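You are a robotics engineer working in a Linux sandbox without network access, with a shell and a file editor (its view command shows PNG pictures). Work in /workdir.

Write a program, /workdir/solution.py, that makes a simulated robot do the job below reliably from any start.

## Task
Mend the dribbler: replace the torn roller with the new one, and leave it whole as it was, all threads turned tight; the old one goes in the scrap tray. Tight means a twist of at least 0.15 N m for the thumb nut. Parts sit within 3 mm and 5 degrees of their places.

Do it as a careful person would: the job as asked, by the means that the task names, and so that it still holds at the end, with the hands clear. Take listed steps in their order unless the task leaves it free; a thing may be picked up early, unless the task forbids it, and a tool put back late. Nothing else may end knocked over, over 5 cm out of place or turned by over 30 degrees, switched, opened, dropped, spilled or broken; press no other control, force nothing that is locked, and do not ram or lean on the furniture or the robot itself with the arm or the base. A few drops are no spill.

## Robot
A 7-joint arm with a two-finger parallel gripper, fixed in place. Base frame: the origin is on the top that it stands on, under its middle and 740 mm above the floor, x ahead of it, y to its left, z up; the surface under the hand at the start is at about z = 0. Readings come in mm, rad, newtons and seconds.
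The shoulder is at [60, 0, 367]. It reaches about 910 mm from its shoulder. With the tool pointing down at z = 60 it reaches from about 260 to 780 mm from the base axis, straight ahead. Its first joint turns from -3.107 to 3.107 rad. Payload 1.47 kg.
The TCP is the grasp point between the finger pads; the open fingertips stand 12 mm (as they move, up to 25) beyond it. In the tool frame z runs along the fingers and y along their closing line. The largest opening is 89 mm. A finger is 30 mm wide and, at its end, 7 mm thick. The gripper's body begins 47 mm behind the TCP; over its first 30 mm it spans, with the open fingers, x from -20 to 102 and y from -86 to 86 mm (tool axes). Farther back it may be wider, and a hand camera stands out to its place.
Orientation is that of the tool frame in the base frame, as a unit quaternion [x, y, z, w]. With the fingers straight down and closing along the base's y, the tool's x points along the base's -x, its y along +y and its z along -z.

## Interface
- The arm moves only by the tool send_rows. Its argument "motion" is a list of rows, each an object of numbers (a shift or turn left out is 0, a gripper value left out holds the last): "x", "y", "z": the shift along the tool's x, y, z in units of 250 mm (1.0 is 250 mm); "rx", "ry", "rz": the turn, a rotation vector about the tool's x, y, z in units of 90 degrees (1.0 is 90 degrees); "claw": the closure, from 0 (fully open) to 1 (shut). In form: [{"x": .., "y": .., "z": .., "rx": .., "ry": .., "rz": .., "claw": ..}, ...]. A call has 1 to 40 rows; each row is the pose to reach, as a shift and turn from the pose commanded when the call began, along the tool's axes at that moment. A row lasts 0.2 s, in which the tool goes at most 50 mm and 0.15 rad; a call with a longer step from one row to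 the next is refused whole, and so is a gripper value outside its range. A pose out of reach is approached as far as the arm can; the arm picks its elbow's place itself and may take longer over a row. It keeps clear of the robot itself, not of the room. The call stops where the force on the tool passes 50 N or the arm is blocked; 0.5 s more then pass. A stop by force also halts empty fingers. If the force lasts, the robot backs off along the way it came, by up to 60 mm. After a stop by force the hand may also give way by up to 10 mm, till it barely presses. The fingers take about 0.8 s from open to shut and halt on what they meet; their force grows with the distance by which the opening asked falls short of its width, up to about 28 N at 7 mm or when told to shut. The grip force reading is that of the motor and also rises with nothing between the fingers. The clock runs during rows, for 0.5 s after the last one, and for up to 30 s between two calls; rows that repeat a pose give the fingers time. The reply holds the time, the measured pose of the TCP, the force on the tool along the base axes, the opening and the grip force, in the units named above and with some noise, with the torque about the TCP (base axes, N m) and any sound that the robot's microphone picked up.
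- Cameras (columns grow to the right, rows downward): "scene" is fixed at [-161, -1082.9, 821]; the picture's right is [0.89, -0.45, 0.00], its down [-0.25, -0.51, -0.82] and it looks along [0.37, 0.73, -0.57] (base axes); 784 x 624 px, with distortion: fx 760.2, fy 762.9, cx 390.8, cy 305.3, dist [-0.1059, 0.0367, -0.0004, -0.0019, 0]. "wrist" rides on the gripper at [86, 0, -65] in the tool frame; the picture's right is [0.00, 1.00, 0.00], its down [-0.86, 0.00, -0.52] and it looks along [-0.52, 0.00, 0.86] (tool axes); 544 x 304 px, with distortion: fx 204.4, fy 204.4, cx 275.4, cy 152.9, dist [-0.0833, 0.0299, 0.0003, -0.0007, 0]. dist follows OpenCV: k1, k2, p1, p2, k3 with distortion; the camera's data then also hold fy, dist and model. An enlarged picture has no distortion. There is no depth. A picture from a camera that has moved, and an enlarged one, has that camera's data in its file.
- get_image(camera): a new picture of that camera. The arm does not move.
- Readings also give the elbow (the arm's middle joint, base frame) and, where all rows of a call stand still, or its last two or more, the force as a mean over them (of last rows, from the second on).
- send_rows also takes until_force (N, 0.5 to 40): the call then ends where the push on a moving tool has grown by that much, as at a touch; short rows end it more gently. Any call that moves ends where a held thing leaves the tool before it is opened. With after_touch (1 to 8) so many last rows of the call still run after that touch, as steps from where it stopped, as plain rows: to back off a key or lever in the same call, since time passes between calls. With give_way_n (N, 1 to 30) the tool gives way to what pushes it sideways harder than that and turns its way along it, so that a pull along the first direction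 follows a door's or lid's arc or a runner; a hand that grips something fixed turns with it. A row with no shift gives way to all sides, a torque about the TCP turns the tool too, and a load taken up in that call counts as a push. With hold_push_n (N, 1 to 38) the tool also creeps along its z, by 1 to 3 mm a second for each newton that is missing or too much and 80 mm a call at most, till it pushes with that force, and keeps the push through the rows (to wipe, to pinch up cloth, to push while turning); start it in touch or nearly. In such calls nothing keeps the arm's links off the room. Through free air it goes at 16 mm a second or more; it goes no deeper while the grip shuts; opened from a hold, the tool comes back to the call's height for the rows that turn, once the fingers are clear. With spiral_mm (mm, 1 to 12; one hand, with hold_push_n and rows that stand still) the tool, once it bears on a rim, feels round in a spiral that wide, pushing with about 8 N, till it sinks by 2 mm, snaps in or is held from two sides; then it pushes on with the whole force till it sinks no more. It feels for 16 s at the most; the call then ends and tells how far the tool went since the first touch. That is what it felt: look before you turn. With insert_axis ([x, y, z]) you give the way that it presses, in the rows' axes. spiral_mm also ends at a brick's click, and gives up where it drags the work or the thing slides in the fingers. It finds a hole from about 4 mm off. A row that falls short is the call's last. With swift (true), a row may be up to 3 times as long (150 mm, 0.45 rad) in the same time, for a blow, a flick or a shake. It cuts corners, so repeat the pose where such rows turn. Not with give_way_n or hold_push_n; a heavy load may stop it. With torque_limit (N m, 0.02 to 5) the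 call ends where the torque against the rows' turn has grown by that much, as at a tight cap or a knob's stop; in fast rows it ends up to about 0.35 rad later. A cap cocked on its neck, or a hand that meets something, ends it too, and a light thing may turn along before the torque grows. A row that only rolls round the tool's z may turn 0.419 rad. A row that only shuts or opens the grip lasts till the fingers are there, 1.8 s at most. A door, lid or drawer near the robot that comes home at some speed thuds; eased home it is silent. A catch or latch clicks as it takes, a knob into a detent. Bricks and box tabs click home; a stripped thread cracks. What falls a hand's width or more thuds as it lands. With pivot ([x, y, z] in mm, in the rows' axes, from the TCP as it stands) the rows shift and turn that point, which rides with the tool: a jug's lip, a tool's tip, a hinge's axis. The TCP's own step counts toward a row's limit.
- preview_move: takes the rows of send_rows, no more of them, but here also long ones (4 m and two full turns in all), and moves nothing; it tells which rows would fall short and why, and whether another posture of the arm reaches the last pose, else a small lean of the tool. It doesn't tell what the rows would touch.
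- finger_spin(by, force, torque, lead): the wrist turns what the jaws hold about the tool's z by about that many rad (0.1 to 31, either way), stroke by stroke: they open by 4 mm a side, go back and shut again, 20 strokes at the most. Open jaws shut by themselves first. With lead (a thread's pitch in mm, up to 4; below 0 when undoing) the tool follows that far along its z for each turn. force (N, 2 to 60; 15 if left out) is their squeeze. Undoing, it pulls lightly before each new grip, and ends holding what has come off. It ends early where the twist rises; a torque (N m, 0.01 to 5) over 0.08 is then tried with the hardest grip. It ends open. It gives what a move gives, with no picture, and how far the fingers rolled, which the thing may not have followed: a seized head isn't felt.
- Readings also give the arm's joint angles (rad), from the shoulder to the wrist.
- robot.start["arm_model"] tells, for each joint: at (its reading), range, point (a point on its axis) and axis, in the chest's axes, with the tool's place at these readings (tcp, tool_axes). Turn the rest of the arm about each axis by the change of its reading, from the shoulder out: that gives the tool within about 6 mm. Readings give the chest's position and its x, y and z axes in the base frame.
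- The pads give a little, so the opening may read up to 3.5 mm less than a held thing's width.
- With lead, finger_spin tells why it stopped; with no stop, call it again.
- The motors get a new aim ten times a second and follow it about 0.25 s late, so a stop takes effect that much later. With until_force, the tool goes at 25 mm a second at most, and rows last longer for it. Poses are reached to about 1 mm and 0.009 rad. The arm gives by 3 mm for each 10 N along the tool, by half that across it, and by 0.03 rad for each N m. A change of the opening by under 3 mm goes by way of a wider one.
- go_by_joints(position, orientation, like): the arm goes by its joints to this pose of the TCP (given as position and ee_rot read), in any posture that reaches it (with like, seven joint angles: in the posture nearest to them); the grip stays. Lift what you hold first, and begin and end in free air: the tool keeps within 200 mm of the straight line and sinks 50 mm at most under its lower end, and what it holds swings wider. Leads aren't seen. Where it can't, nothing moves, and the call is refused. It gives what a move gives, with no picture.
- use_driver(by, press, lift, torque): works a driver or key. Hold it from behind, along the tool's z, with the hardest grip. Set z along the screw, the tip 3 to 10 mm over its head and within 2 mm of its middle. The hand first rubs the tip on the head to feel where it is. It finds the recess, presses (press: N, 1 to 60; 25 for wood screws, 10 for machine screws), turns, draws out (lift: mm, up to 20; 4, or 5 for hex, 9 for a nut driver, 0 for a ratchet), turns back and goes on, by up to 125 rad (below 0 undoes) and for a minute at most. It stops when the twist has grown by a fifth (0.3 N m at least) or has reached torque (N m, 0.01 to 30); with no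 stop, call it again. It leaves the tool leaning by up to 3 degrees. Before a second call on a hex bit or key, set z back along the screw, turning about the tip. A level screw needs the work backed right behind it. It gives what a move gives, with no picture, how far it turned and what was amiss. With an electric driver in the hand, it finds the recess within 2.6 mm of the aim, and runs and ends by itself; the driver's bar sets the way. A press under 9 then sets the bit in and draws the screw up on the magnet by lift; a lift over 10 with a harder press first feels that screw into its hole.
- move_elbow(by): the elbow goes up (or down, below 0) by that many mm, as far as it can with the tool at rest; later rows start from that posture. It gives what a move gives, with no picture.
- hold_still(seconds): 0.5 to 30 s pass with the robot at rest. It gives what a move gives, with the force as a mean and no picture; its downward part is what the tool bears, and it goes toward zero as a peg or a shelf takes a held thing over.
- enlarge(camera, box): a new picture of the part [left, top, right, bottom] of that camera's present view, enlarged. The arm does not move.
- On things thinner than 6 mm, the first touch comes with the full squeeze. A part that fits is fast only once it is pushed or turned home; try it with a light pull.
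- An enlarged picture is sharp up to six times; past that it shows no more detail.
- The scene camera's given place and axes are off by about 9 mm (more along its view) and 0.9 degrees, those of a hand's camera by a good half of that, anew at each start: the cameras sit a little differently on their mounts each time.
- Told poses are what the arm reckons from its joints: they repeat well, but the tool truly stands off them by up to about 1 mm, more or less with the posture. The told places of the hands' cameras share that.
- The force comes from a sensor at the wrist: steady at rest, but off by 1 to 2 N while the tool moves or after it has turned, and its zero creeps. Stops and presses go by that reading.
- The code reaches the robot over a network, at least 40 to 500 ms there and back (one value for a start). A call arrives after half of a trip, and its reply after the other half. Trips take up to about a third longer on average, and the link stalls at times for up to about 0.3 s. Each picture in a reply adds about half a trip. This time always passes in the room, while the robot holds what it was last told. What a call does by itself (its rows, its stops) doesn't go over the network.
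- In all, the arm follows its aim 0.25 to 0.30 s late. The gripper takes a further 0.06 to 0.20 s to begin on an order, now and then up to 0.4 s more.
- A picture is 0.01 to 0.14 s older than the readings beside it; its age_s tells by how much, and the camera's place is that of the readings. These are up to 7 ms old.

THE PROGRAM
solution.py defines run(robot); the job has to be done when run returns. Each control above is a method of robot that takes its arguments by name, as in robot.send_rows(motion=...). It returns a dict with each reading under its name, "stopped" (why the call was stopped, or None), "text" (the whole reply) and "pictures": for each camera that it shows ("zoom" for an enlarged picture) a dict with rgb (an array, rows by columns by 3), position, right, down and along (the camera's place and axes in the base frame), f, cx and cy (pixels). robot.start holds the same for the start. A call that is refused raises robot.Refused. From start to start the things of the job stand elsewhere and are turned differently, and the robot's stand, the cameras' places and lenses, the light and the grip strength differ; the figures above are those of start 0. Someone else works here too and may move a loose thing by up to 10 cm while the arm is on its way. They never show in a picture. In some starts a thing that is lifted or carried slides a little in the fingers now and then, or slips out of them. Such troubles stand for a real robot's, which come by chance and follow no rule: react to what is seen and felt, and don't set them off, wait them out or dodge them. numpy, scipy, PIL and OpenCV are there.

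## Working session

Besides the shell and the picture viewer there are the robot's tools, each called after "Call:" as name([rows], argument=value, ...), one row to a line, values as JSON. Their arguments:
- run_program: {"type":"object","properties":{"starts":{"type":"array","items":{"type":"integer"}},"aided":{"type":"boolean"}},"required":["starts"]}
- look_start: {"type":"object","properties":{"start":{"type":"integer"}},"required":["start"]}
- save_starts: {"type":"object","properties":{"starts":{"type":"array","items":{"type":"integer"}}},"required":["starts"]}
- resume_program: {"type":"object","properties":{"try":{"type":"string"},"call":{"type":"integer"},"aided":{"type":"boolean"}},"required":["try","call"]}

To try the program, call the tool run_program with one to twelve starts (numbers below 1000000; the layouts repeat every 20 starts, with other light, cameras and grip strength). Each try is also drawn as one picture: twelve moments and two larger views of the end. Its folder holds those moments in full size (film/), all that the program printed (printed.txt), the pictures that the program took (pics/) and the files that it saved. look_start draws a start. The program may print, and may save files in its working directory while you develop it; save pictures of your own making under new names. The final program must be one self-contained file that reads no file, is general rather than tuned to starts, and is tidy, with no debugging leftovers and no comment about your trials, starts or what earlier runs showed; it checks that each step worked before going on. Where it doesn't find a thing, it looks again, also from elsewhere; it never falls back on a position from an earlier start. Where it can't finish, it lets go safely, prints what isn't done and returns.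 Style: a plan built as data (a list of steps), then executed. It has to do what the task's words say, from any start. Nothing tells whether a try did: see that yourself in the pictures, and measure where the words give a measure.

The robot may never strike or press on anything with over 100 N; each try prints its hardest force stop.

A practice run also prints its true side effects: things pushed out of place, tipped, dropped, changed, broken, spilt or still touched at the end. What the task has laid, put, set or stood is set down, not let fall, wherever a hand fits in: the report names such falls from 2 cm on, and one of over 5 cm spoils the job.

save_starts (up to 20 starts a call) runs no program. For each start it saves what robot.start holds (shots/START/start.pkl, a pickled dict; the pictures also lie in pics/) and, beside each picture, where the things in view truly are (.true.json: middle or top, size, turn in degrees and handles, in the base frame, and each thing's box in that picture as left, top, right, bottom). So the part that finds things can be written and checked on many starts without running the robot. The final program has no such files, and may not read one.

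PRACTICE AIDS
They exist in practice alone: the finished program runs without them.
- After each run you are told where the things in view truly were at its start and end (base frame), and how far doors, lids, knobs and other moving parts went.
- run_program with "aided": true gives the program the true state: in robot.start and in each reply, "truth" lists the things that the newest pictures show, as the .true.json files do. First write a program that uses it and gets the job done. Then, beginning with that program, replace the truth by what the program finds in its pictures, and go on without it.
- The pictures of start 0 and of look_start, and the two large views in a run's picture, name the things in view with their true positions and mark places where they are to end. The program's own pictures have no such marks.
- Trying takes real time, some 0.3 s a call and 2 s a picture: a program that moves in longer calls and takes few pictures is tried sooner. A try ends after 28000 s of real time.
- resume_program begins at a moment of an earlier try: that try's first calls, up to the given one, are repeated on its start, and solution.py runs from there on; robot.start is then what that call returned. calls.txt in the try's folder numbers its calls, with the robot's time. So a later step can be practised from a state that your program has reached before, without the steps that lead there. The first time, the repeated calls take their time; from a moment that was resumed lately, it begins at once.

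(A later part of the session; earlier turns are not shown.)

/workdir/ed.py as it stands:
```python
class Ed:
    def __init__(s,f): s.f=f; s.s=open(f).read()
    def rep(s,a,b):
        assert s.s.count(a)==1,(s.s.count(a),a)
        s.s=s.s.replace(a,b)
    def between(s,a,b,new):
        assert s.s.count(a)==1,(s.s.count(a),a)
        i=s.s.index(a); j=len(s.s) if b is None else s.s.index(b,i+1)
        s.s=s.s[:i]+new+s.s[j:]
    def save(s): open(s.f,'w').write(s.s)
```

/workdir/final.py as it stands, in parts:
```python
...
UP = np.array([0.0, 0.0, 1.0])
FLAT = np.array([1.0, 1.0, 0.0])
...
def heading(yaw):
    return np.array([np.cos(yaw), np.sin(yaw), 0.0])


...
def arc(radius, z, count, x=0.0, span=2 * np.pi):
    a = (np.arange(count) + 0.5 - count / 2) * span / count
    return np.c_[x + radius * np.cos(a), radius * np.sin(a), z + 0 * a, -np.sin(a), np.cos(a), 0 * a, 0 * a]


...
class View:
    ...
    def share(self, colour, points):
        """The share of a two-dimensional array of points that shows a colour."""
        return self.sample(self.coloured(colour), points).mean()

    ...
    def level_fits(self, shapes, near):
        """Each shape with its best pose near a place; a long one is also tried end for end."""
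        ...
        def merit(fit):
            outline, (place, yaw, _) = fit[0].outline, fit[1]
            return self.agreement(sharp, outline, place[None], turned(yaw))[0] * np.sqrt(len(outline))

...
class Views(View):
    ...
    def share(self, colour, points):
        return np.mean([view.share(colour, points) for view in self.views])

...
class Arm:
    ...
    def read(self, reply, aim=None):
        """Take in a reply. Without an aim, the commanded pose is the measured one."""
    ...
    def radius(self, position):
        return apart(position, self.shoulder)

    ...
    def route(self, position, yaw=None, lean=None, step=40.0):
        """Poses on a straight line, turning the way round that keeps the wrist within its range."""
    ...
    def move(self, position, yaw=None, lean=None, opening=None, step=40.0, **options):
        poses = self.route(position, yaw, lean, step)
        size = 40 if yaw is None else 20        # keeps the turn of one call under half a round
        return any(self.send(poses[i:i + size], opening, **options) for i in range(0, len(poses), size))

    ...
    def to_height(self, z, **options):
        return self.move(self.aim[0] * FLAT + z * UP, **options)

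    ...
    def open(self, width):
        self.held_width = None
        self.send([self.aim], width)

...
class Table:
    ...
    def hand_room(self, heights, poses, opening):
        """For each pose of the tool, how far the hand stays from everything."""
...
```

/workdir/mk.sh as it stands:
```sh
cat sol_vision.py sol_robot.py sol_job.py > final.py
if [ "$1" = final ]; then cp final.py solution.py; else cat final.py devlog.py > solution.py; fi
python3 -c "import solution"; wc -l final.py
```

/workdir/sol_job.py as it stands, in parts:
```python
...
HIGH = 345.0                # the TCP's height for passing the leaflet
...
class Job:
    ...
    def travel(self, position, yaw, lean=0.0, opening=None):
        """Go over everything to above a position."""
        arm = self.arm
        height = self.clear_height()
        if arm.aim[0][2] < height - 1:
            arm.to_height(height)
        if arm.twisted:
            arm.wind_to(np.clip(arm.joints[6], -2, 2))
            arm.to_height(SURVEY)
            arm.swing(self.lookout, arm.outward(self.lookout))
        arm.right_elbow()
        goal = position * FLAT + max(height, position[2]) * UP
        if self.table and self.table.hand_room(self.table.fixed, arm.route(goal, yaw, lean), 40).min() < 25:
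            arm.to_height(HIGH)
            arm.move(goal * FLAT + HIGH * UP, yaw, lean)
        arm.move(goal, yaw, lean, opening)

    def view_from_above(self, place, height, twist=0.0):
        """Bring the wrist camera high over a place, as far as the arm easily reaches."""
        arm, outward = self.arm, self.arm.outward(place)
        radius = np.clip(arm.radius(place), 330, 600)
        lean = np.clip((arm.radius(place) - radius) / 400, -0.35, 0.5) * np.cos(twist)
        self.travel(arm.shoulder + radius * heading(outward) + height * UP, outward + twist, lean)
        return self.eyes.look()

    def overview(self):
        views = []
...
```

```bash
cd /workdir && cat sol_vision.py
```

```text
"""Mend the dribbler: take it apart, scrap the torn roller, fit the new one, build it up again.

Lengths are in mm and angles in rad, in the base frame. A part's place is the foot of its bore.
"""
from collections import namedtuple
from dataclasses import dataclass, replace
from itertools import cycle, product

import cv2
import numpy as np
from scipy import ndimage
from scipy.optimize import least_squares, minimize
from scipy.spatial.transform import Rotation

UP = np.array([0.0, 0.0, 1.0])
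FLAT = np.array([1.0, 1.0, 0.0])
ALL_ROUND = np.radians(np.arange(0, 360, 6))

Pose = namedtuple("Pose", "place yaw")
Sighting = namedtuple("Sighting", "place yaw score")
Lie = namedtuple("Lie", "shape place yaw")      # how and where a loose part lies


class Failure(Exception):
    """A step did not work."""


# ---------------------------------------------------------------- geometry

def wrap(angle):
    return (angle + np.pi) % (2 * np.pi) - np.pi


def heading(yaw):
    return np.array([np.cos(yaw), np.sin(yaw), 0.0])


def bearing(vector):
    return np.arctan2(vector[1], vector[0])


def apart(a, b):
    """Distance over the table."""
    return np.linalg.norm((a - b) * FLAT, axis=-1)


def turned(yaw):
    return Rotation.from_rotvec(yaw * UP).as_matrix()


def tool_axes(yaw, lean=0.0):
    """Fingers down with the camera's side toward yaw; lean tips them toward that side."""
    return turned(yaw) @ np.diag([1.0, -1.0, -1.0]) @ Rotation.from_rotvec([0, lean, 0]).as_matrix()


def within(points, pose, half):
    """Whether points lie over a rectangle of the given half sides."""
    return np.all(abs((points - pose.place) @ turned(pose.yaw))[..., :2] < half, axis=-1)


def grid(centre, reach, step):
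    """A level square of points around the centre."""
    ticks = np.arange(-(reach // step), reach // step + 1) * step
    x, y = np.meshgrid(ticks, ticks, indexing="ij")
    return centre + np.stack([x, y, 0 * x], axis=-1)


# An outline is a list of points on a thing's edges, each with the edge's direction and a bulge:
# the flank of a cylinder is given by its axis, and appears that far to the side.

def arc(radius, z, count, x=0.0, span=2 * np.pi):
    a = (np.arange(count) + 0.5 - count / 2) * span / count
    return np.c_[x + radius * np.cos(a), radius * np.sin(a), z + 0 * a, -np.sin(a), np.cos(a), 0 * a, 0 * a]


def line(start, end, count=16, bulge=0.0):
    start, way = np.array(start, float), np.subtract(end, start)
    along = (np.arange(count)[:, None] + 0.5) / count
    return np.c_[start + along * way, np.tile([*way / np.linalg.norm(way), bulge], (count, 1))]


def rectangle(half_x, half_y, z, corner, x=0.0):
    a, b = half_x - corner, half_y - corner
    return np.vstack([line([x - a, s * half_y, z], [x + a, s * half_y, z]) for s in (1, -1)]
                     + [line([x + s * half_x, -b, z], [x + s * half_x, b, z]) for s in (1, -1)])


def moved(outline, axes, shift=0.0):
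    return np.c_[outline[:, :3] @ axes.T + shift, outline[:, 3:6] @ axes.T, outline[:, 6]]


def tipped(outline, angle, lift, x=0.0):
    """An outline turned about y, so that its x side goes down, then shifted."""
    return moved(outline, Rotation.from_rotvec([0, angle, 0]).as_matrix(), [x, 0, lift])


def lying(*pieces):
    """Cylinders on one level axis, each given by its radius and the x of its ends."""
    edges = []
    for radius, start, end in pieces:
        edges += [arc(radius, -x, int(radius * 1.5), span=2.2) for x in (start, end)]
        edges += [line([0, 0, -start], [0, 0, -end], int(end - start), side * radius) for side in (1, -1)]
    return tipped(np.vstack(edges), -np.pi / 2, max(pieces)[0])


# ---------------------------------------------------------------- the things of the job

@dataclass(frozen=True, eq=False)
class Part:
    """A part, or the shape that it has when it lies the wrong way up."""
    name: str
    outline: np.ndarray
    colour: str
    width: float            # between the fingers
    height: float
    hang: float             # the TCP's height over the part's foot in an upright grip
    seat: tuple             # its place on the dribbler: along from the shaft, and height
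    length: float = 0.0     # how far it runs toward its yaw, unless it is round
    clarity: float = 0.5    # the least agreement of its outline with a picture
    corner_at: float = 0.0  # where the corners of slanted fingers go, toward its yaw
    turn: float = np.pi / 2  # the turn that takes it toward upright
    span: float = 0.0       # from end to end, if it can also be gripped so

    def yaws(self, degrees):
        """Changes of yaw to try, up to so many degrees either way."""
        return np.radians(np.arange(-degrees, degrees + 1, 3) if self.length else [0])


STUD = 48.0                 # from the shaft to the stud
PIN_TOP = 104.0             # height of the shaft and the stud
PITCH = 0.8
THREAD = 4.8                # the nut's way down the stud
BUSH = np.vstack([arc(10, 15, 32), arc(7.3, 15, 24), arc(3.2, 15, 24)])
SLAB = np.vstack([arc(2.8, 0, 24, STUD), arc(12.5, 0, 20, STUD, np.pi)]
                 + [line([12, y, 0], [STUD, y, 0]) for y in (12.5, -12.5)])
UNDERSIDE = np.vstack([SLAB, arc(3.2, 0, 24), arc(-12.5, 0, 20, span=np.pi)])
ROLLER_END = np.vstack([arc(10, 54, 32), arc(5.7, 56, 24), arc(3.15, 56, 24)])

NUT = Part("thumb nut", np.vstack([arc(11.7, 16, 48), arc(2.75, 16, 24)]),
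           "red", width=24, height=16, hang=29.5, seat=(STUD, 96))
PLATE = Part("side plate", np.vstack([BUSH, tipped(SLAB, 0, 5)]),
             "pale", width=20, height=15, hang=31, seat=(0, 91), length=STUD)
GEAR = Part("drive gear", np.vstack([arc(18.9, 8.5, 40), arc(7.5, 13, 20), arc(3.2, 13, 24)]),
            "pale", width=37, height=13, hang=24.5, seat=(0, 77), clarity=0.4)
TORN = Part("torn roller", ROLLER_END, "pale", width=20, height=56, hang=59, seat=(0, 21))
NEW = Part("new roller", ROLLER_END, "blue", width=20, height=56, hang=59, seat=(0, 21))
PARTS = (NUT, PLATE, GEAR, TORN, NEW)

# The other ways in which a part can lie. One on its side has its foot toward its yaw.
FALLEN = {
    NUT: [replace(NUT, outline=np.vstack([arc(11.7, 10, 48), arc(7.5, 16, 24), arc(3.2, 16, 24)]), hang=25.5),
          replace(NUT, outline=lying((11.7, -5, 5), (7.3, 8, 11)), height=24, length=6, clarity=0.4,
                  corner_at=-4),
          replace(NUT, outline=tipped(NUT.outline, -0.93, 6, 8.8), height=22, length=1, corner_at=-2, turn=0.93)],
    GEAR: [replace(GEAR, outline=np.vstack([arc(18.9, 13, 40), arc(3.2, 13, 24)]), corner_at=3),
           replace(GEAR, outline=lying((19, -4, 4.5), (7.5, -8.5, -4)), height=38, hang=33, length=1, corner_at=-8)],
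    PLATE: [replace(PLATE, outline=tipped(UNDERSIDE, slope, lift), width=25, hang=27, corner_at=8, turn=1.92)
            for slope, lift in ((0, 15), (0.19, 16.5))],
    **{roller: [replace(roller, outline=lying((10, -16, 36)), height=20, hang=26, length=30, corner_at=4, span=56)]
       for roller in (TORN, NEW)},
}
PLATE_EDGE = np.vstack([line([12.5, -24, z], [12.5, 24, z]) for z in (0, 5)]
                       + [line([0, -24, 7], [0, -24, 14], 8, bulge) for bulge in (10, -10)]
                       + [moved(arc(radius, z, count, span=2.4), np.eye(3), [0, y, 0])
                          for radius, y, z, count in ((10, -24, 15, 20), (12.5, -24, 0, 10), (12.5, 24, 0, 10))])
ON_EDGE = [replace(PLATE, outline=tipped(PLATE_EDGE, -1.67, 13, 7.5) * [1, side, 1, 1, side, 1, 1],
                   width=73, height=25, hang=21, length=1, clarity=0.55, corner_at=12) for side in (1, -1)]

BOARD_HALF, BOARD_TOP = (75, 50), 11.5
BOARD = rectangle(*BOARD_HALF, BOARD_TOP, 6, x=25 - STUD)    # around the stud's foot
TRAY_HALF, TRAY_FLOOR, TRAY_RIM = (66, 56), 4.0, 30.0
TRAY = rectangle(*TRAY_HALF, TRAY_RIM, 16)
LEAFLET_HALF, LEAFLET_DEPTH, LEAFLET_TOP = 213, 193, np.array([0, 153, 263])     # from its lower edge's middle
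LEAFLET = np.vstack([line([-LEAFLET_HALF, 0, 0], [LEAFLET_HALF, 0, 0], 32)]
                    + [line([x, 0, 0], LEAFLET_TOP + [x, 0, 0], 24) for x in (-LEAFLET_HALF, LEAFLET_HALF)])


def end_on(lie):
    """The lie of a roller on its side, as it is for fingers at its ends."""
    shape, place, yaw = lie
    outline = moved(shape.outline, turned(-np.pi / 2), [0, 10, 0])
    return Lie(replace(shape, outline=outline, width=shape.span, hang=24, length=1, span=0),
               place + 10 * heading(yaw), yaw + np.pi / 2)


def board_of(dribbler):
    return Pose(dribbler.place + 25 * heading(dribbler.yaw), dribbler.yaw)


# ---------------------------------------------------------------- pictures

def camera_axes(picture):
    return np.array([picture["right"], picture["down"], picture["along"]], float)


class View:
    """A picture with its camera.

    The correction is a shift and a turn of the camera in its own axes, then a shift in the base frame.
    """

    def __init__(self, picture, correction):
        axes = camera_axes(picture)
        self.picture = picture
        self.position = picture["position"] + correction[:3] @ axes + correction[6:]
        self.axes = Rotation.from_rotvec(correction[3:6]).as_matrix() @ axes
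        self.focal = np.array([picture["f"], picture.get("fy", picture["f"])])
        self.centre = np.array([picture["cx"], picture["cy"]])
        self.distortion = picture.get("dist", np.zeros(5))
        self.size = np.array(picture["rgb"].shape[1::-1])

    def project(self, points):
        local = (points - self.position) @ self.axes.T
        depth = np.maximum(local[..., 2], 1e-3)
        x, y = np.clip(local[..., 0] / depth, -3, 3), np.clip(local[..., 1] / depth, -3, 3)
        k1, k2, p1, p2, k3 = self.distortion
        r = x * x + y * y
        bent = [x * k + 2 * p1 * x * y + p2 * (r + 2 * x * x), y * k + p1 * (r + 2 * y * y) + 2 * p2 * x * y]
        return np.stack(bent, axis=-1) * self.focal + self.centre

    def scale(self, point):
        """Pixels per mm at a point."""
        return self.focal[0] / max((point - self.position) @ self.axes[2], 50.0)

    def shows(self, points):
        pixels = self.project(points)
        return np.all((pixels > 1) & (pixels < self.size - 2), axis=-1)

    def sample(self, image, points):
        """The image's values where a two-dimensional array of points appears."""
        pixels = self.project(points).astype(np.float32)
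        return cv2.remap(image.astype(np.float32, copy=False), pixels[..., 0], pixels[..., 1], cv2.INTER_LINEAR)

    def coloured(self, colour):
        """Mask of a colour, judged against the dark grey table that fills the picture's darker part."""
        rgb = cv2.GaussianBlur(self.picture["rgb"].astype(np.float32), (0, 0), 0.8) + 5
        level = rgb.max(axis=2)
        table = np.median(rgb[level <= np.percentile(level, 45)], axis=0)
        r, g, b = np.moveaxis(rgb * table.mean() / table, 2, 0)
        return {"red": (r - g > 0.2 * r + 8) & (g - b < 0.45 * (r - g)),
                "blue": b - r > 0.3 * b + 8,
                "pale": level > 1.2 * table.max()}[colour]

    def share(self, colour, points):
        """The share of a two-dimensional array of points that shows a colour."""
        return self.sample(self.coloured(colour), points).mean()

    def patch_sizes(self, colour):
        """For each pixel in or by a patch of a colour, the patch's area."""
        patches, _ = ndimage.label(ndimage.binary_dilation(self.coloured(colour), iterations=2))
        return np.bincount(patches.ravel())[patches] * (patches > 0)

    def edges(self, blur, power=1.0):
        """Edge directions as doubled angles; with power 1 all clear edges count alike."""
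        image = cv2.GaussianBlur(np.sqrt(self.picture["rgb"].astype(np.float32) + 8), (0, 0), max(blur, 1.0))
        gx, gy = cv2.Sobel(image, -1, 1, 0), cv2.Sobel(image, -1, 0, 1)
        energy = (gx * gx + gy * gy).sum(axis=2)
        doubled = np.dstack([(gx * gx - gy * gy).sum(axis=2), (2 * gx * gy).sum(axis=2)])
        return (doubled / ((energy + 9 * np.median(energy) + 1e-4) ** power)[..., None]).astype(np.float32)

    def agreement(self, edges, outline, places, axes):
        """How well the outline lies on the picture's edges at each of the places."""
        points, ways = outline[:, :3] @ axes.swapaxes(-1, -2), outline[:, 3:6] @ axes.swapaxes(-1, -2)
        aside = np.cross(ways, places.mean(axis=0) + points - self.position)
        points = points + outline[:, 6:] * aside / np.linalg.norm(aside, axis=-1, keepdims=True)
        scores = []
        for batch in np.array_split(places, len(places) // 4000 + 1):
            spots = batch[:, None] + points
            way = self.project(spots + 0.1 * ways) - self.project(spots)
            angle = 2 * np.arctan2(way[..., 1], way[..., 0])
            found = self.sample(edges, spots)
            scores.append(-(found[..., 0] * np.cos(angle) + found[..., 1] * np.sin(angle)).mean(axis=1))
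        return np.concatenate(scores)

    def guesses(self, outline, places, yaws, blur, count):
        """The best few poses of an outline that lie well apart."""
        if not len(places):
            return []
        edges = self.edges(blur)
        scores = np.array([self.agreement(edges, outline, places, turned(yaw)) for yaw in yaws])
        best, found = scores.max(axis=0), []
        while len(found) < count and best.max() > 0:
            i = best.argmax()
            found.append(Sighting(places[i], yaws[scores[:, i].argmax()], best[i]))
            best[apart(places, places[i]) < 20] = 0
        return found

    def match(self, outline, near, reach, yaws=(0.0,), step=0.8):
        """The outline's best pose within reach of a place, at that place's height."""
        blur = 0.55 * step * self.scale(near + outline[:, :3].mean(axis=0))
        first = self.guesses(outline, grid(near, reach, step).reshape(-1, 3), yaws, blur, 1)
        if not first:
            return Sighting(near, yaws[0], 0.0)
        sharp = self.edges(blur * 2 / 3, 0.7)

        def pose(x):
            return first[0].place + [x[0], x[1], 0], first[0].yaw + (x[2] / 30 if len(x) > 2 else 0)

        def misfit(x):
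            place, yaw = pose(x)
            return -self.agreement(sharp, outline, place[None], turned(yaw))[0]

        place, yaw = pose(descend(misfit, 2 if len(yaws) == 1 else 3, step / 2))
        return Sighting(place, yaw, self.agreement(self.edges(blur), outline, place[None], turned(yaw))[0])

    def level_fits(self, shapes, near):
        """Each shape with its best pose near a place; a long one is also tried end for end."""
        for shape in shapes:
            reach = 20 + shape.length / 3
            place, yaw, _ = self.match(shape.outline, near, reach, ALL_ROUND if shape.length else [0.0], reach / 13)
            yield shape, self.match(shape.outline, place, 3, yaw + shape.yaws(3))
            if shape.length:
                far_end = place + shape.length * heading(yaw)
                yield shape, self.match(shape.outline, far_end, 11, yaw + np.pi + shape.yaws(3))

    def propped_fit(self, shape, start):
        """Refit a shape that may be propped up on something, free to rise and tip; returns it tipped, with its pose."""
        random, middle = np.random.default_rng(0), shape.outline[:, :3].mean(axis=0)
        centred = moved(shape.outline, np.eye(3), -middle)
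        mean = np.r_[start.place + turned(start.yaw) @ middle + 5 * UP, 0, 0, 0]
        spread = np.diag([7, 7, 6, 0.25, 0.25, 0.2]) ** 2
        for blur in (2.0, 1.3, 0.8, 0.45):
            edges = self.edges(blur * self.scale(start.place))
            for _ in range(3):
                poses = random.multivariate_normal(mean, spread, 600)
                facings = Rotation.from_rotvec(poses[:, 3:]).as_matrix() @ turned(start.yaw)
                scores = self.agreement(edges, centred, poses[:, :3], facings)
                best = np.argsort(-scores)[:25]
                mean, spread = poses[best].mean(axis=0), 1.6 * np.cov(poses[best].T)
        axes = facings[best[0]]
        yaw = bearing(axes[:, 0] if shape.length else axes[:, 2])       # a round part is gripped across its slope
        shape = replace(shape, outline=moved(shape.outline, turned(-yaw) @ axes), length=max(shape.length, 1),
                        clarity=0.55)
        return shape, Sighting(poses[best[0], :3] - axes @ middle, yaw, scores[best[0]])

    def identify(self, shapes, near, least=0.0, expected=False):
        """How a part lies near a place, if it does: the shape that accounts for the most of the sharp edges.

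        Where the part is expected but no level shape fits well, propped poses are tried too.
        """
        sharp = self.edges(0.3 * self.scale(near), 0.6)

        def merit(fit):
            outline, (place, yaw, _) = fit[0].outline, fit[1]
            return self.agreement(sharp, outline, place[None], turned(yaw))[0] * np.sqrt(len(outline))

        fits = list(self.level_fits(shapes, near))
        shape, found = max(fits, key=merit)
        if expected and found.score < 0.8:
            propped = max((self.propped_fit(*fit) for fit in fits), key=merit)
            if merit(propped) > 1.3 * merit((shape, found)):
                shape, found = propped
        top = found.place + shape.length * heading(found.yaw) + shape.height * UP
        body = np.linspace(found.place, top, 12)[:, None] + arc(8, 0, 8)[:, :3]
        blue = self.share("blue", body) > 0.25      # only the colour tells one roller from the other
        sound = found.score > max(shape.clarity, least) and blue == (shape.colour == "blue")
        return Lie(shape, found.place, found.yaw) if sound else None

    def change(self, earlier, points):
        """How much a square of points has changed since an earlier picture from the same place."""
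        old, new = (cv2.GaussianBlur(view.sample(view.picture["rgb"], points), (0, 0), 1.2) for view in (earlier, self))
        shown = ndimage.binary_erosion(earlier.shows(points) & self.shows(points), iterations=3)
        ratio = np.log((new + 25) / (old + 25)) * shown[..., None]
        return abs(ratio - cv2.GaussianBlur(ratio, (0, 0), 20)).max(axis=2) * shown

    def spot(self, outline, colour, height, centre, reach, step, yaws=(0.0,), count=1, allowed=None):
        """Guesses for a thing that shows a colour at a height over its place."""
        places = grid(centre, reach, step)
        places = places[self.sample(self.patch_sizes(colour) > 0, places + height * UP) > 0.5]
        if allowed:
            places = places[allowed(places)]
        return self.guesses(outline, places, yaws, 0.5 * step * self.scale(centre), count)


class Views(View):
    """Several pictures of one place, judged together."""

    def __init__(self, views):
        self.views = views
        self.scale = views[0].scale

    def share(self, colour, points):
        return np.mean([view.share(colour, points) for view in self.views])

    def edges(self, blur, power=1.0):
        return [view.edges(blur, power) for view in self.views]

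    def agreement(self, edges, outline, places, axes):
        return np.mean([view.agreement(own, outline, places, axes) for view, own in zip(self.views, edges)], axis=0)


def descend(cost, count, step):
    """The nearest minimum of a cost of some numbers, starting from zero."""
    simplex = np.vstack([np.zeros(count), step * np.eye(count)])
    return minimize(cost, simplex[0], method="Nelder-Mead",
                    options=dict(initial_simplex=simplex, xatol=0.02, fatol=1e-3)).x
```

```bash
cd /workdir && sed -n 278,500p sol_job.py
```

```text
        for guess in view.spot(TRAY, "red", 10, self.middle(), 480, 5, ALL_ROUND[:30], 3):
            floor = guess.place + grid(10 * UP, 40, 8) @ turned(guess.yaw).T
            if guess.score > 0.35 and view.share("red", floor) > 0.6:
                tray = view.match(TRAY, guess.place, 6, guess.yaw + np.radians([-4, 0, 4]), step=2)
                if tray.score > 0.7:
                    return tray
        return None

    def search_part(self, part, shapes, around, ruled_out=()):
        """Check the likeliest places of a part in close pictures."""
        def finder(view, camera):
            for place in self.likely_places(view, part, shapes, around)[:8]:
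                close = self.eyes.zoom(place + part.height / 2 * UP, extent(shapes) + 16, camera)
                lie = close.identify(shapes, place)
                if lie and all(apart(lie.place, other) > 20 for other in ruled_out):
                    return lie
            return None

        return self.search(finder, around, side=next(self.sides) if ruled_out else 0.0)

    def likely_places(self, view, part, shapes, around):
        """Guesses from a wide view, the best first. One that may be part of something else counts for less."""
        table, heights, areas = self.table, self.heights(part), view.patch_sizes(part.colour)
        ranked, places = [], []
        for shape in shapes:
            for guess in view.spot(shape.outline[::2], part.colour, shape.height, around * FLAT, 470, 2.5,
                                   ALL_ROUND[::2] if shape.length else [0.0], 30,
                                   lambda spots: (table.at(heights, spots) < 25) & ~table.by_wall(spots)):
                top = guess.place + shape.height * UP
                if table.meets_sight(table.leaflet, view.position, top):
                    continue
                for level in (BOARD_TOP, TRAY_FLOOR, 0.0):
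                    place = guess.place + (top - view.position) * level / (top - view.position)[2]
                    if self.support(place) == level:
                        break
                span = np.sqrt(view.sample(areas, top[None, None]).item()) - 4
                too_large = part.colour != "pale" and span > 3 * extent(shapes) * view.scale(top)
                doubt = (table.meets_sight(heights, view.position, top) + too_large + (level > 0) / 2
                         + within(place, self.tray, np.add(TRAY_HALF, 20)) / 2)
                ranked.append((guess.score - 0.4 * doubt, place))
        for _, place in sorted(ranked, key=lambda pair: -pair[0]):
            if all(apart(place, other) > 14 for other in places):
                places.append(place)
        return places

    def sight(self, lie, reach, camera="wrist"):
        """How a part lies in a close picture, if that is within reach of how it is thought to."""
        shape, place, yaw = lie
        middle = place + shape.length / 2 * heading(yaw) + shape.height * UP
        view = self.eyes.zoom(middle, (shape.width + shape.length) / 2 + reach + 4, camera)
        found = view.match(shape.outline, place, reach, yaw + shape.yaws(12))
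        least = shape.clarity * (1.0 if shape in PARTS else 0.75)
        return Lie(shape, found.place, found.yaw) if found.score > least else None

    def look_round(self, place, radius):
        """Close views of a place from three sides."""
        arm, outward = self.arm, self.arm.outward(place)
        over = arm.shoulder + np.clip(arm.radius(place), 270, 680) * heading(outward)
        yaws = outward + np.array([2, 0, -2])
        for height in (CLEAR + 25, 210, 280, HIGH):
            poses = [(over + height * UP, tool_axes(yaw)) for yaw in yaws]
            if self.table.hand_room(self.table.fixed, poses, 60).min() > 25:
                break
        views = []
        for yaw in yaws:
            self.travel(over + height * UP, yaw, 0.0, 60)
            views.append(self.eyes.zoom(place + 10 * UP, radius))
        return Views(views)

    def new_things(self, part):
        """Places where something unaccounted for has turned up since the first views, the clearest first."""
        points, table = grid(self.middle() + 10 * UP, 420, 2), self.table
        known = [*self.vacated, *(lie for other, lie in self.loose.items() if other is not part),
                 *map(self.seat, PARTS)]
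        change = np.zeros(points.shape[:2])
        for earlier, view in zip(self.overviews, self.overview()):
            unknown = (table.at(table.fixed, points) < 25) & ~table.by_wall(points)
            for shape, place, yaw in known:
                for along, up in product(np.linspace(0, shape.length, 3), np.linspace(0, shape.height, 3)):
                    sight = place + along * heading(yaw) + up * UP - view.position
                    stretch = (points[0, 0, 2] - view.position[2]) / sight[2]
                    unknown &= apart(points, view.position + stretch * sight) > stretch * shape.width / 2 + 7
            change += np.clip(view.change(earlier, points) - 0.1, 0, 0.4) * unknown
        change, places = cv2.GaussianBlur(change, (0, 0), 5), []
        while len(places) < 4 and change.max() > 0.02:
            places.append(points.reshape(-1, 3)[change.argmax()])
            change[apart(points, places[-1]) < 45] = 0
        return places

    def leads(self, part, shapes):
        """Places to look for a strayed part, with the least fit to believe and whether something turned up there."""
        around, ruled_out = self.loose[part].place, []
        yield around, 0.6, False
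        for place in self.new_things(part):
            yield place, 0.0, True
        for _ in range(3):
            lie = self.search_part(part, shapes, around, ruled_out)
            if not lie:
                break
            ruled_out.append(lie.place)
            yield lie.place, 0.0, False
        yield around, 0.0, False

    def examine(self, part):
        """Find a strayed part, and see from close by how it lies."""
        usual = [part, *FALLEN[part]]
        shapes = usual + ON_EDGE * (part is PLATE)
        for place, least, expected in self.leads(part, usual):
            views = self.look_round(self.grounded(place), extent(shapes) + 24)
            lie = views.identify(shapes, self.grounded(place), least, expected)
            if lie and lie.shape in shapes and self.support(lie.place) != lie.place[2]:
                lie = views.identify(shapes, self.grounded(lie.place), least, expected)
            if lie and apart(lie.place, self.middle()) > 25:      # the motor there looks much like a roller
                self.loose[part] = lie
                self.strayed.remove(part)
                return
        self.mounted.add(part)      # what is not on the table may have slid back down its pin
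        raise Failure(f"the {part.name} is not in sight")

    # ---- taking and leaving parts

    def approach(self, part, grip):
        """Come down to just over a loose part, following it by sight; returns where to grip it, unless it is gone."""
        arm, (lie, yaw, lean, shift, _) = self.arm, grip
        self.loose[part] = lie
        self.travel(grip_position(lie, yaw, lean, shift), yaw, lean, lie.shape.width + 16)
        for reach in (25, 6):
            found = self.sight(self.loose[part], reach)
            self.loose[part] = found or lie
            if not found or apart(found.place, lie.place) > 12:
                return None
            position = grip_position(found, yaw + found.yaw - lie.yaw, lean, shift)
            if arm.move(position + (lie.shape.height - lie.shape.hang + 42) * UP, yaw + found.yaw - lie.yaw,
                        until_force=8):
                raise Failure(f"the hand met something over the {part.name}")
        return position

    def close_on(self, lie, level):
        """Go down to a level, or as far as the board beside a part lets the fingers, and grip."""
        arm, shape = self.arm, lie.shape
        if arm.feel_to(level, 8) and arm.position[2] > level + 3:
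            if arm.position[2] - level > BOARD_TOP + FINGER_CORNER[2] + 1.5 - shape.hang - lie.place[2]:
                raise Failure(f"the fingers met something on their way down to the {shape.name}")
            arm.shift(0.8 * UP)
        arm.grip(shape.width)

    def take_mounted(self, part):
        seat = self.seat(part)
        position = grip_position(seat, seat.yaw)
        self.travel(position, self.along(seat), 0.0, part.width + 16)
        self.arm.to_height(seat.place[2] + part.height + 36)
        try:
            self.close_on(seat, position[2])
        except Failure:
            self.mounted.remove(part)       # what is not on its pin is on the table
            self.lose(part, seat.place)
            raise
        self.lift(part, seat)

    def clear_around(self, place):
        """Move away a part that stands close by a place; tell whether there was one."""
        for part, lie in list(self.loose.items()):
            if part not in self.strayed and apart(lie.place, place) < 70 and not self.in_tray(lie.place):
                self.park(part)
                return True
        return False

    def take_loose(self, part):
        """Lift a loose part. One that has fallen over is stood up first, in a freer place if need be."""
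        for _ in range(9):
            if part in self.strayed:
                self.examine(part)
            lie = self.loose[part]
            if lie.shape is not part and not self.balked and self.turn_over(part):
                continue
            grip = self.roomiest_grip(part, lie)
            self.strayed.add(part)
            if grip.room < 2 and self.clear_around(lie.place):
                continue
            self.balked.append(grip.yaw)
            position = self.approach(part, grip)
            if position is None:
                continue
            self.close_on(grip.lie, position[2])
            self.lift(part, self.sight(self.loose[part], 4) or self.loose[part])
            if lie.shape is part:
                return
            turn = lie.yaw - grip.yaw if lie.shape.length else 0.0
            _, spot, yaw = self.turning_place(part, lie.shape, turn)
            self.set_down(spot, yaw - turn)
            self.strayed.add(part)
        raise Failure(f"the {part.name} cannot be got upright in the fingers")

    def take(self, part):
        """Grip a part, on the dribbler or off it, and lift it clear."""
        if self.hold and self.hold.part is part:
            return
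        self.put_away()
        if part in self.mounted:
            self.take_mounted(part)
        else:
            self.take_loose(part)

    def lose(self, part, place):
        self.loose[part] = Lie(part, self.grounded(place), 0.0)
        self.strayed.add(part)

    def lift(self, part, lie):
        arm = self.arm
        offset, turn = arm.axes.T @ (lie.place - arm.position), lie.yaw - arm.yaw
        self.hold, self.balked = Hold(part, lie.shape, offset, turn, arm.lean), []
        self.regrip = np.linalg.norm(offset - part.hang * UP) > 4.5 or not self.suits_seat(part, turn)
        if part in self.mounted:
            if arm.to_height(PIN_TOP + 4 + part.hang, step=5, until_force=15):
                self.hold = None
                raise Failure(f"the {part.name} does not come off")
            self.mounted.remove(part)
        self.loose.pop(part, None)
        self.strayed.discard(part)
        arm.to_height(self.clear_height())

    def turn_over(self, part):
        """Grip a fallen part aslant, tip the hand the other way and set it down; tell whether there was room."""
```

```bash
cd /workdir && mkdir -p bak/c10 && cp sol_*.py bak/c10/ && cat > e25.py <<'EOF'
from ed import Ed
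v = Ed("sol_vision.py")
v.rep('''        fits = list(self.level_fits(shapes, near))
''', '''        def tinted(colour, shape, found):
            top = found.place + shape.length * heading(found.yaw) + shape.height * UP
            return self.share(colour, np.linspace(found.place, top, 12)[:, None] + arc(8, 0, 8)[:, :3]) > 0.25

        fits = list(self.level_fits(shapes, near))
''')
v.rep('''            if merit(propped) > 1.3 * merit((shape, found)):
                shape, found = propped
        top = found.place + shape.length * heading(found.yaw) + shape.height * UP
        body = np.linspace(found.place, top, 12)[:, None] + arc(8, 0, 8)[:, :3]
        blue = self.share("blue", body) > 0.25      # only the colour tells one roller from the other
''', '''            if merit(propped) > 1.3 * merit((shape, found)) and (shape.colour != "red" or tinted("red", *propped)):
                shape, found = propped
        blue = tinted("blue", shape, found)     # only the colour tells one roller from the other
''')
v.save()
j = Ed("sol_job.py")
j.rep('''        goal = position * FLAT + max(height, position[2]) * UP
        if self.table and self.table.hand_room(self.table.fixed, arm.route(goal, yaw, lean), 40).min() < 25:
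            arm.to_height(HIGH)
            arm.move(goal * FLAT + HIGH * UP, yaw, lean)
        arm.move(goal, yaw, lean, opening)
''', '''        goal = position * FLAT + max(height, position[2]) * UP
        halfway = (arm.aim[0] + goal) / 2
        if arm.radius(halfway) < 0.85 * min(arm.radius(arm.aim[0]), arm.radius(goal), 340):    # go round the robot
            outward = arm.outward(halfway)
            self.cross_to(arm.shoulder + 360 * heading(outward) + halfway[2] * UP, outward, 0.0)
        self.cross_to(goal, yaw, lean, opening)

    def cross_to(self, goal, yaw, lean, opening=None):
        """Go straight to a pose, or by a high way if something tall stands between."""
        arm = self.arm
        if self.table and self.table.hand_room(self.table.fixed, arm.route(goal, yaw, lean), 40).min() < 25:
            arm.to_height(HIGH)
            arm.move(goal * FLAT + HIGH * UP, yaw, lean)
        arm.move(goal, yaw, lean, opening)
''')
j.save()
EOF
python3 e25.py && sh mk.sh final && awk 'length>120' final.py | wc -l && python3 - <<'EOF'
import ast,re,collections
src=open('/workdir/final.py').read()
t=ast.parse(src)
names=collections.Counter(re.findall(r'[A-Za-z_]\w*',src))
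for n in ast.walk(t):
    if isinstance(n,(ast.FunctionDef,ast.ClassDef)) and names[n.name]<2: print('unused def',n.name)
    if isinstance(n,ast.Name) and isinstance(n.ctx,ast.Store) and names[n.id]<2: print('unused',n.id)
    if isinstance(n,ast.Attribute) and isinstance(n.ctx,ast.Store) and names[n.attr]<2: print('unused attr',n.attr)
    if isinstance(n,(ast.Import,ast.ImportFrom)):
        for a in n.names:
            if names[(a.asname or a.name).split('.')[-1]]<2: print('unused import',a.name)
for f in ast.walk(t):
    if isinstance(f,ast.FunctionDef):
        st={n.id for n in ast.walk(f) if isinstance(n,ast.Name) and isinstance(n.ctx,ast.Store)}|{a.arg for a in f.args.args}
        ld={n.id for n in ast.walk(f) if isinstance(n,ast.Name) and isinstance(n.ctx,ast.Load)}
        u=st-ld-{'_','self'}
        if u: print(f.name,u)
EOF
```

```text
1572 final.py
0
tray_in {'camera'}
```

Call:
run_program(starts=[600,601,602,603,604,605,606,607,608,609])

```text
start 600: the program ran to its end; ended at 602 s after 314 calls; force stops 0; side effects: none; picture: runs/039_start600/film.png
truly, at the start (base frame, mm): new roller middle [286.0, -412.0, 28.0], turned -154.0 degrees; drive gear middle [270.0, -275.0, 84.0], turned -90.0 degrees; side plate middle [270.0, -299.0, 98.0], turned -90.0 degrees; thumb nut middle [270.0, -323.0, 104.0], turned -90.0 degrees; torn roller middle [270.0, -275.0, 49.0], turned -90.0 degrees; scrap tray top [276.0, -35.0, 4.0], turned -102.0 degrees; leaflet middle [505.0, -308.0, 133.0], turned -92.0 degrees; scrap tray middle [276.0, -35.0, 15.0], turned -102.0 degrees
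truly, at the end (base frame, mm): new roller middle [270.0, -275.0, 49.0], turned -175.0 degrees; drive gear middle [270.0, -275.0, 84.0], turned -90.0 degrees; side plate middle [270.0, -299.0, 98.0], turned -90.0 degrees; thumb nut middle [270.0, -323.0, 104.0], turned 87.0 degrees; torn roller middle [310.0, -39.0, 32.0], turned -8.0 degrees; scrap tray top [276.0, -35.0, 4.0], turned -102.0 degrees; leaflet middle [505.0, -308.0, 133.0], turned -92.0 degrees; scrap tray middle [276.0, -35.0, 15.0], turned -102.0 degrees
lay the side plate aside: the part slipped out of the fingers
lay the side plate aside: the part slipped out of the fingers
draw back: the arm was stopped: stopped in row 1: the held thing left the tool; the commanded pose is now the measured one
The dribbler is mended and the torn roller is in the scrap tray.

start 601: the program ran to its end; ended at 495 s after 318 calls; force stops 0; side effects: none; picture: runs/039_start601/film.png
truly, at the start (base frame, mm): new roller middle [430.0, -73.0, 28.0], turned -117.0 degrees; drive gear middle [385.0, -145.0, 84.0], turned -45.0 degrees; side plate middle [402.0, -162.0, 98.0], turned -45.0 degrees; thumb nut middle [419.0, -179.0, 104.0], turned -45.0 degrees; torn roller middle [385.0, -145.0, 49.0], turned -45.0 degrees; scrap tray top [313.0, -30.0, 4.0], turned -64.0 degrees
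truly, at the end (base frame, mm): new roller middle [386.0, -145.0, 49.0], turned 155.0 degrees; drive gear middle [386.0, -145.0, 84.0], turned -45.0 degrees; side plate middle [403.0, -162.0, 98.0], turned -45.0 degrees; thumb nut middle [419.0, -179.0, 104.0], turned 19.0 degrees; torn roller middle [339.0, -29.0, 32.0], turned -6.0 degrees; scrap tray top [313.0, -30.0, 4.0], turned -64.0 degrees; scrap tray middle [313.0, -30.0, 15.0], turned -64.0 degrees; leaflet middle [550.0, 50.0, 133.0], turned -51.0 degrees
lay the thumb nut aside: the part slipped out of the fingers
The dribbler is mended and the torn roller is in the scrap tray.

start 602: the program ran to its end; ended at 950 s after 424 calls; force stops 0; side effects: dribbler nut on the floor; picture: runs/039_start602/film.png
truly, at the start (base frame, mm): new roller middle [294.0, -248.0, 28.0], turned -167.0 degrees; drive gear middle [230.0, -425.0, 84.0], turned 90.0 degrees; side plate middle [230.0, -401.0, 98.0], turned 90.0 degrees; thumb nut middle [230.0, -377.0, 104.0], turned 90.0 degrees; torn roller middle [230.0, -425.0, 49.0], turned 90.0 degrees; scrap tray top [304.0, -597.0, 4.0], turned 117.0 degrees; leaflet middle [-36.0, -467.0, 133.0], turned 98.0 degrees
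truly, at the end (base frame, mm): new roller middle [294.0, -248.0, 28.0], turned -167.0 degrees; drive gear middle [230.0, -425.0, 84.0], turned 90.0 degrees; side plate middle [230.0, -401.0, 98.0], turned 90.0 degrees; torn roller middle [230.0, -425.0, 49.0], turned 90.0 degrees; scrap tray top [304.0, -597.0, 4.0], turned 117.0 degrees; leaflet middle [-36.0, -467.0, 133.0], turned 98.0 degrees; scrap tray middle [304.0, -597.0, 15.0], turned 117.0 degrees
lay the thumb nut aside: the part slipped out of the fingers
lay the thumb nut aside: the thumb nut is not in sight
lay the thumb nut aside: the fingers closed to 4 mm instead of 24 mm
lay the thumb nut aside: the thumb nut is not in sight
lay the thumb nut aside: the fingers closed to 4 mm instead of 24 mm
lay the thumb nut aside: the thumb nut is not in sight
Not done: lay the thumb nut aside; lay the side plate aside; lay the drive gear aside; take the torn roller off; put the torn roller in the scrap tray; fit the new roller; fit the drive gear; fit the side plate; start the thumb nut on its thread; run the thumb nut down; tighten the thumb nut; check the dribbler with the hand clear

start 603: the program ran to its end; ended at 602 s after 317 calls; force stops 0; side effects: none; picture: runs/039_start603/film.png
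truly, at the start (base frame, mm): new roller middle [422.0, -195.0, 28.0], turned 142.0 degrees; drive gear middle [421.0, -39.0, 84.0], turned -45.0 degrees; side plate middle [438.0, -56.0, 98.0], turned -45.0 degrees; thumb nut middle [455.0, -73.0, 104.0], turned -45.0 degrees; torn roller middle [421.0, -39.0, 49.0], turned -45.0 degrees; scrap tray top [291.0, 121.0, 4.0], turned -82.0 degrees; leaflet middle [586.0, 158.0, 133.0], turned -47.0 degrees; scrap tray middle [291.0, 121.0, 15.0], turned -82.0 degrees
truly, at the end (base frame, mm): new roller middle [421.0, -39.0, 49.0], turned 126.0 degrees; drive gear middle [421.0, -39.0, 84.0], turned -18.0 degrees; side plate middle [438.0, -56.0, 98.0], turned -45.0 degrees; thumb nut middle [455.0, -73.0, 104.0], turned 132.0 degrees; torn roller middle [308.0, 130.0, 32.0], turned 28.0 degrees; scrap tray top [292.0, 121.0, 4.0], turned -82.0 degrees; leaflet middle [586.0, 158.0, 133.0], turned -47.0 degrees; scrap tray middle [292.0, 121.0, 15.0], turned -82.0 degrees
measure the dribbler: the views of the dribbler do not agree
The dribbler is mended and the torn roller is in the scrap tray.

start 604: the program ran to its end; ended at 468 s after 295 calls; force stops 0; side effects: none; picture: runs/039_start604/film.png
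truly, at the start (base frame, mm): new roller middle [468.0, 157.0, 28.0], turned -95.0 degrees; drive gear middle [325.0, 170.0, 84.0], turned 0.0 degrees; side plate middle [349.0, 170.0, 98.0], turned 0.0 degrees; thumb nut middle [373.0, 170.0, 104.0], turned 0.0 degrees; torn roller middle [325.0, 170.0, 49.0], turned 0.0 degrees; scrap tray top [196.0, 141.0, 4.0], turned 8.0 degrees; scrap tray middle [196.0, 141.0, 15.0], turned 8.0 degrees; leaflet middle [325.0, 418.0, 133.0], turned -3.0 degrees
truly, at the end (base frame, mm): new roller middle [325.0, 170.0, 49.0], turned -106.0 degrees; drive gear middle [325.0, 170.0, 84.0], turned 0.0 degrees; side plate middle [349.0, 170.0, 98.0], turned 0.0 degrees; thumb nut middle [373.0, 170.0, 104.0], turned -177.0 degrees; torn roller middle [217.0, 171.0, 32.0], turned 47.0 degrees; scrap tray top [196.0, 141.0, 4.0], turned 8.0 degrees; scrap tray middle [196.0, 141.0, 15.0], turned 8.0 degrees; leaflet middle [325.0, 418.0, 133.0], turned -3.0 degrees
The dribbler is mended and the torn roller is in the scrap tray.

start 605: the program ran to its end; ended at 530 s after 318 calls; force stops 0; side effects: none; picture: runs/039_start605/film.png
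truly, at the start (base frame, mm): new roller middle [431.0, -187.0, 28.0], turned -14.0 degrees; drive gear middle [527.0, -145.0, 84.0], turned -45.0 degrees; side plate middle [544.0, -162.0, 98.0], turned -45.0 degrees; thumb nut middle [561.0, -179.0, 104.0], turned -45.0 degrees; torn roller middle [527.0, -145.0, 49.0], turned -45.0 degrees; scrap tray top [409.0, 35.0, 4.0], turned -72.0 degrees
truly, at the end (base frame, mm): new roller middle [527.0, -145.0, 49.0], turned 4.0 degrees; drive gear middle [527.0, -145.0, 84.0], turned -45.0 degrees; side plate middle [544.0, -162.0, 98.0], turned -45.0 degrees; thumb nut middle [561.0, -179.0, 104.0], turned 117.0 degrees; torn roller middle [410.0, 36.0, 32.0], turned 5.0 degrees; scrap tray top [409.0, 35.0, 4.0], turned -72.0 degrees; leaflet middle [719.0, 71.0, 133.0], turned -51.0 degrees; scrap tray middle [409.0, 35.0, 15.0], turned -72.0 degrees
The dribbler is mended and the torn roller is in the scrap tray.

start 606: the program ran to its end; ended at 456 s after 294 calls; force stops 0; side effects: none; picture: runs/039_start606/film.png
truly, at the start (base frame, mm): new roller middle [539.0, -274.0, 28.0], turned 95.0 degrees; drive gear middle [491.0, -109.0, 84.0], turned -45.0 degrees; side plate middle [508.0, -126.0, 98.0], turned -45.0 degrees; thumb nut middle [525.0, -143.0, 104.0], turned -45.0 degrees; torn roller middle [491.0, -109.0, 49.0], turned -45.0 degrees; scrap tray top [349.0, 39.0, 4.0], turned -61.0 degrees; leaflet middle [698.0, 42.0, 133.0], turned -49.0 degrees; scrap tray middle [349.0, 39.0, 15.0], turned -61.0 degrees
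truly, at the end (base frame, mm): new roller middle [492.0, -109.0, 49.0], turned 80.0 degrees; drive gear middle [492.0, -109.0, 84.0], turned -36.0 degrees; side plate middle [509.0, -126.0, 98.0], turned -45.0 degrees; thumb nut middle [525.0, -143.0, 104.0], turned 123.0 degrees; torn roller middle [353.0, 43.0, 32.0], turned 6.0 degrees; scrap tray top [349.0, 39.0, 4.0], turned -61.0 degrees; leaflet middle [698.0, 42.0, 133.0], turned -49.0 degrees; scrap tray middle [349.0, 39.0, 15.0], turned -61.0 degrees
The dribbler is mended and the torn roller is in the scrap tray.

start 607: the program ran to its end; ended at 495 s after 325 calls; force stops 0; side effects: none; picture: runs/039_start607/film.png
truly, at the start (base frame, mm): new roller middle [371.0, -68.0, 28.0], turned -43.0 degrees; drive gear middle [492.0, -180.0, 84.0], turned -45.0 degrees; side plate middle [508.0, -197.0, 98.0], turned -45.0 degrees; thumb nut middle [525.0, -214.0, 104.0], turned -45.0 degrees; torn roller middle [492.0, -180.0, 49.0], turned -45.0 degrees; scrap tray top [289.0, -126.0, 4.0], turned -43.0 degrees; leaflet middle [692.0, -127.0, 133.0], turned -37.0 degrees; scrap tray middle [289.0, -126.0, 15.0], turned -43.0 degrees
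truly, at the end (base frame, mm): new roller middle [491.0, -180.0, 49.0], turned -70.0 degrees; drive gear middle [491.0, -180.0, 84.0], turned -66.0 degrees; side plate middle [509.0, -198.0, 98.0], turned -45.0 degrees; thumb nut middle [525.0, -214.0, 104.0], turned 130.0 degrees; torn roller middle [304.0, -133.0, 32.0], turned -29.0 degrees; scrap tray top [289.0, -126.0, 4.0], turned -43.0 degrees; leaflet middle [692.0, -127.0, 133.0], turned -37.0 degrees; scrap tray middle [289.0, -126.0, 15.0], turned -43.0 degrees
lay the drive gear aside: the part slipped out of the fingers
The dribbler is mended and the torn roller is in the scrap tray.

start 608: the program ran to its end; ended at 759 s after 418 calls; force stops 0; side effects: none; picture: runs/039_start608/film.png
truly, at the start (base frame, mm): new roller middle [194.0, -470.0, 28.0], turned -135.0 degrees; drive gear middle [170.0, -325.0, 84.0], turned -90.0 degrees; side plate middle [170.0, -349.0, 98.0], turned -90.0 degrees; thumb nut middle [170.0, -373.0, 104.0], turned -90.0 degrees; torn roller middle [170.0, -325.0, 49.0], turned -90.0 degrees; scrap tray top [176.0, -166.0, 4.0], turned -79.0 degrees; scrap tray middle [176.0, -166.0, 15.0], turned -79.0 degrees; leaflet middle [451.0, -329.0, 133.0], turned -103.0 degrees
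truly, at the end (base frame, mm): new roller middle [170.0, -325.0, 49.0], turned 178.0 degrees; drive gear middle [170.0, -325.0, 84.0], turned -92.0 degrees; side plate middle [170.0, -349.0, 98.0], turned -90.0 degrees; thumb nut middle [170.0, -373.0, 104.0], turned 81.0 degrees; torn roller middle [197.0, -193.0, 32.0], turned -55.0 degrees; scrap tray top [176.0, -166.0, 4.0], turned -79.0 degrees; scrap tray middle [176.0, -166.0, 15.0], turned -79.0 degrees; leaflet middle [451.0, -329.0, 133.0], turned -103.0 degrees
fit the new roller: the part slipped out of the fingers
fit the new roller: the fingers closed to 6 mm instead of 20 mm
The dribbler is mended and the torn roller is in the scrap tray.

start 609: the program ran to its end; ended at 714 s after 374 calls; force stops 0; side effects: none; picture: runs/039_start609/film.png
truly, at the start (base frame, mm): new roller middle [739.0, -339.0, 28.0], turned 19.0 degrees; drive gear middle [527.0, -145.0, 84.0], turned -45.0 degrees; side plate middle [544.0, -162.0, 98.0], turned -45.0 degrees; thumb nut middle [561.0, -179.0, 104.0], turned -45.0 degrees; torn roller middle [527.0, -145.0, 49.0], turned -45.0 degrees; scrap tray top [315.0, -52.0, 4.0], turned -63.0 degrees; scrap tray middle [315.0, -52.0, 15.0], turned -63.0 degrees; leaflet middle [703.0, 51.0, 133.0], turned -35.0 degrees
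truly, at the end (base frame, mm): new roller middle [527.0, -145.0, 49.0], turned -18.0 degrees; drive gear middle [527.0, -145.0, 84.0], turned -22.0 degrees; side plate middle [544.0, -162.0, 98.0], turned -45.0 degrees; thumb nut middle [561.0, -179.0, 104.0], turned 95.0 degrees; torn roller middle [335.0, -52.0, 32.0], turned -4.0 degrees; scrap tray top [315.0, -52.0, 4.0], turned -63.0 degrees; leaflet middle [703.0, 51.0, 133.0], turned -35.0 degrees; scrap tray middle [315.0, -52.0, 15.0], turned -63.0 degrees
The dribbler is mended and the torn roller is in the scrap tray.
```

```bash
cd /workdir && cp final.py bak/final_039.py && cmp final.py solution.py && ls runs/039_start602 runs/039_start602/film && sed -n 1,130p runs/039_start602/calls.txt | cut -c1-200 | tail -60
```

```text
runs/039_start602:
calls.txt
film
film.png
pics
printed.txt
solution.py

runs/039_start602/film:
00_0s.png
01_36s.png
02_77s.png
03_104s.png
04_146s.png
05_213s.png
06_327s.png
07_470s.png
08_653s.png
09_769s.png
10_893s.png
11_950s.png
71 108.3 s send_rows
72 111.5 s send_rows
73 112.8 s send_rows
74 113.6 s send_rows
75 117.4 s send_rows
76 118.3 s send_rows
77 119.1 s send_rows
78 120.0 s send_rows
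79 122.0 s send_rows
80 125.1 s send_rows
81 126.3 s send_rows
82 128.0 s send_rows
83 131.0 s send_rows
84 131.8 s send_rows
85 132.7 s send_rows
86 133.6 s send_rows
87 135.6 s send_rows
88 138.8 s send_rows
89 140.1 s send_rows
90 141.7 s send_rows
91 144.8 s send_rows
92 145.6 s send_rows
93 146.5 s send_rows
94 147.3 s send_rows
95 149.9 s send_rows
96 153.0 s send_rows
97 154.2 s send_rows
98 155.0 s send_rows
99 158.1 s send_rows
100 158.9 s send_rows
101 159.8 s send_rows
102 160.7 s send_rows
103 161.5 s send_rows
104 164.8 s send_rows
105 167.6 s send_rows
106 167.7 s enlarge
107 171.7 s send_rows
108 171.9 s enlarge
109 175.8 s send_rows
110 175.9 s enlarge
111 183.0 s send_rows
112 183.9 s send_rows
113 184.0 s get_image
114 185.5 s send_rows
115 186.5 s send_rows
116 186.7 s get_image
117 192.1 s send_rows
118 193.8 s send_rows
119 193.9 s enlarge
120 197.8 s send_rows
121 197.9 s enlarge
122 202.0 s send_rows
123 202.1 s enlarge
124 212.6 s send_rows
125 215.2 s send_rows
126 215.3 s enlarge
127 219.3 s send_rows
128 219.4 s enlarge
129 223.4 s send_rows
130 223.5 s enlarge
```

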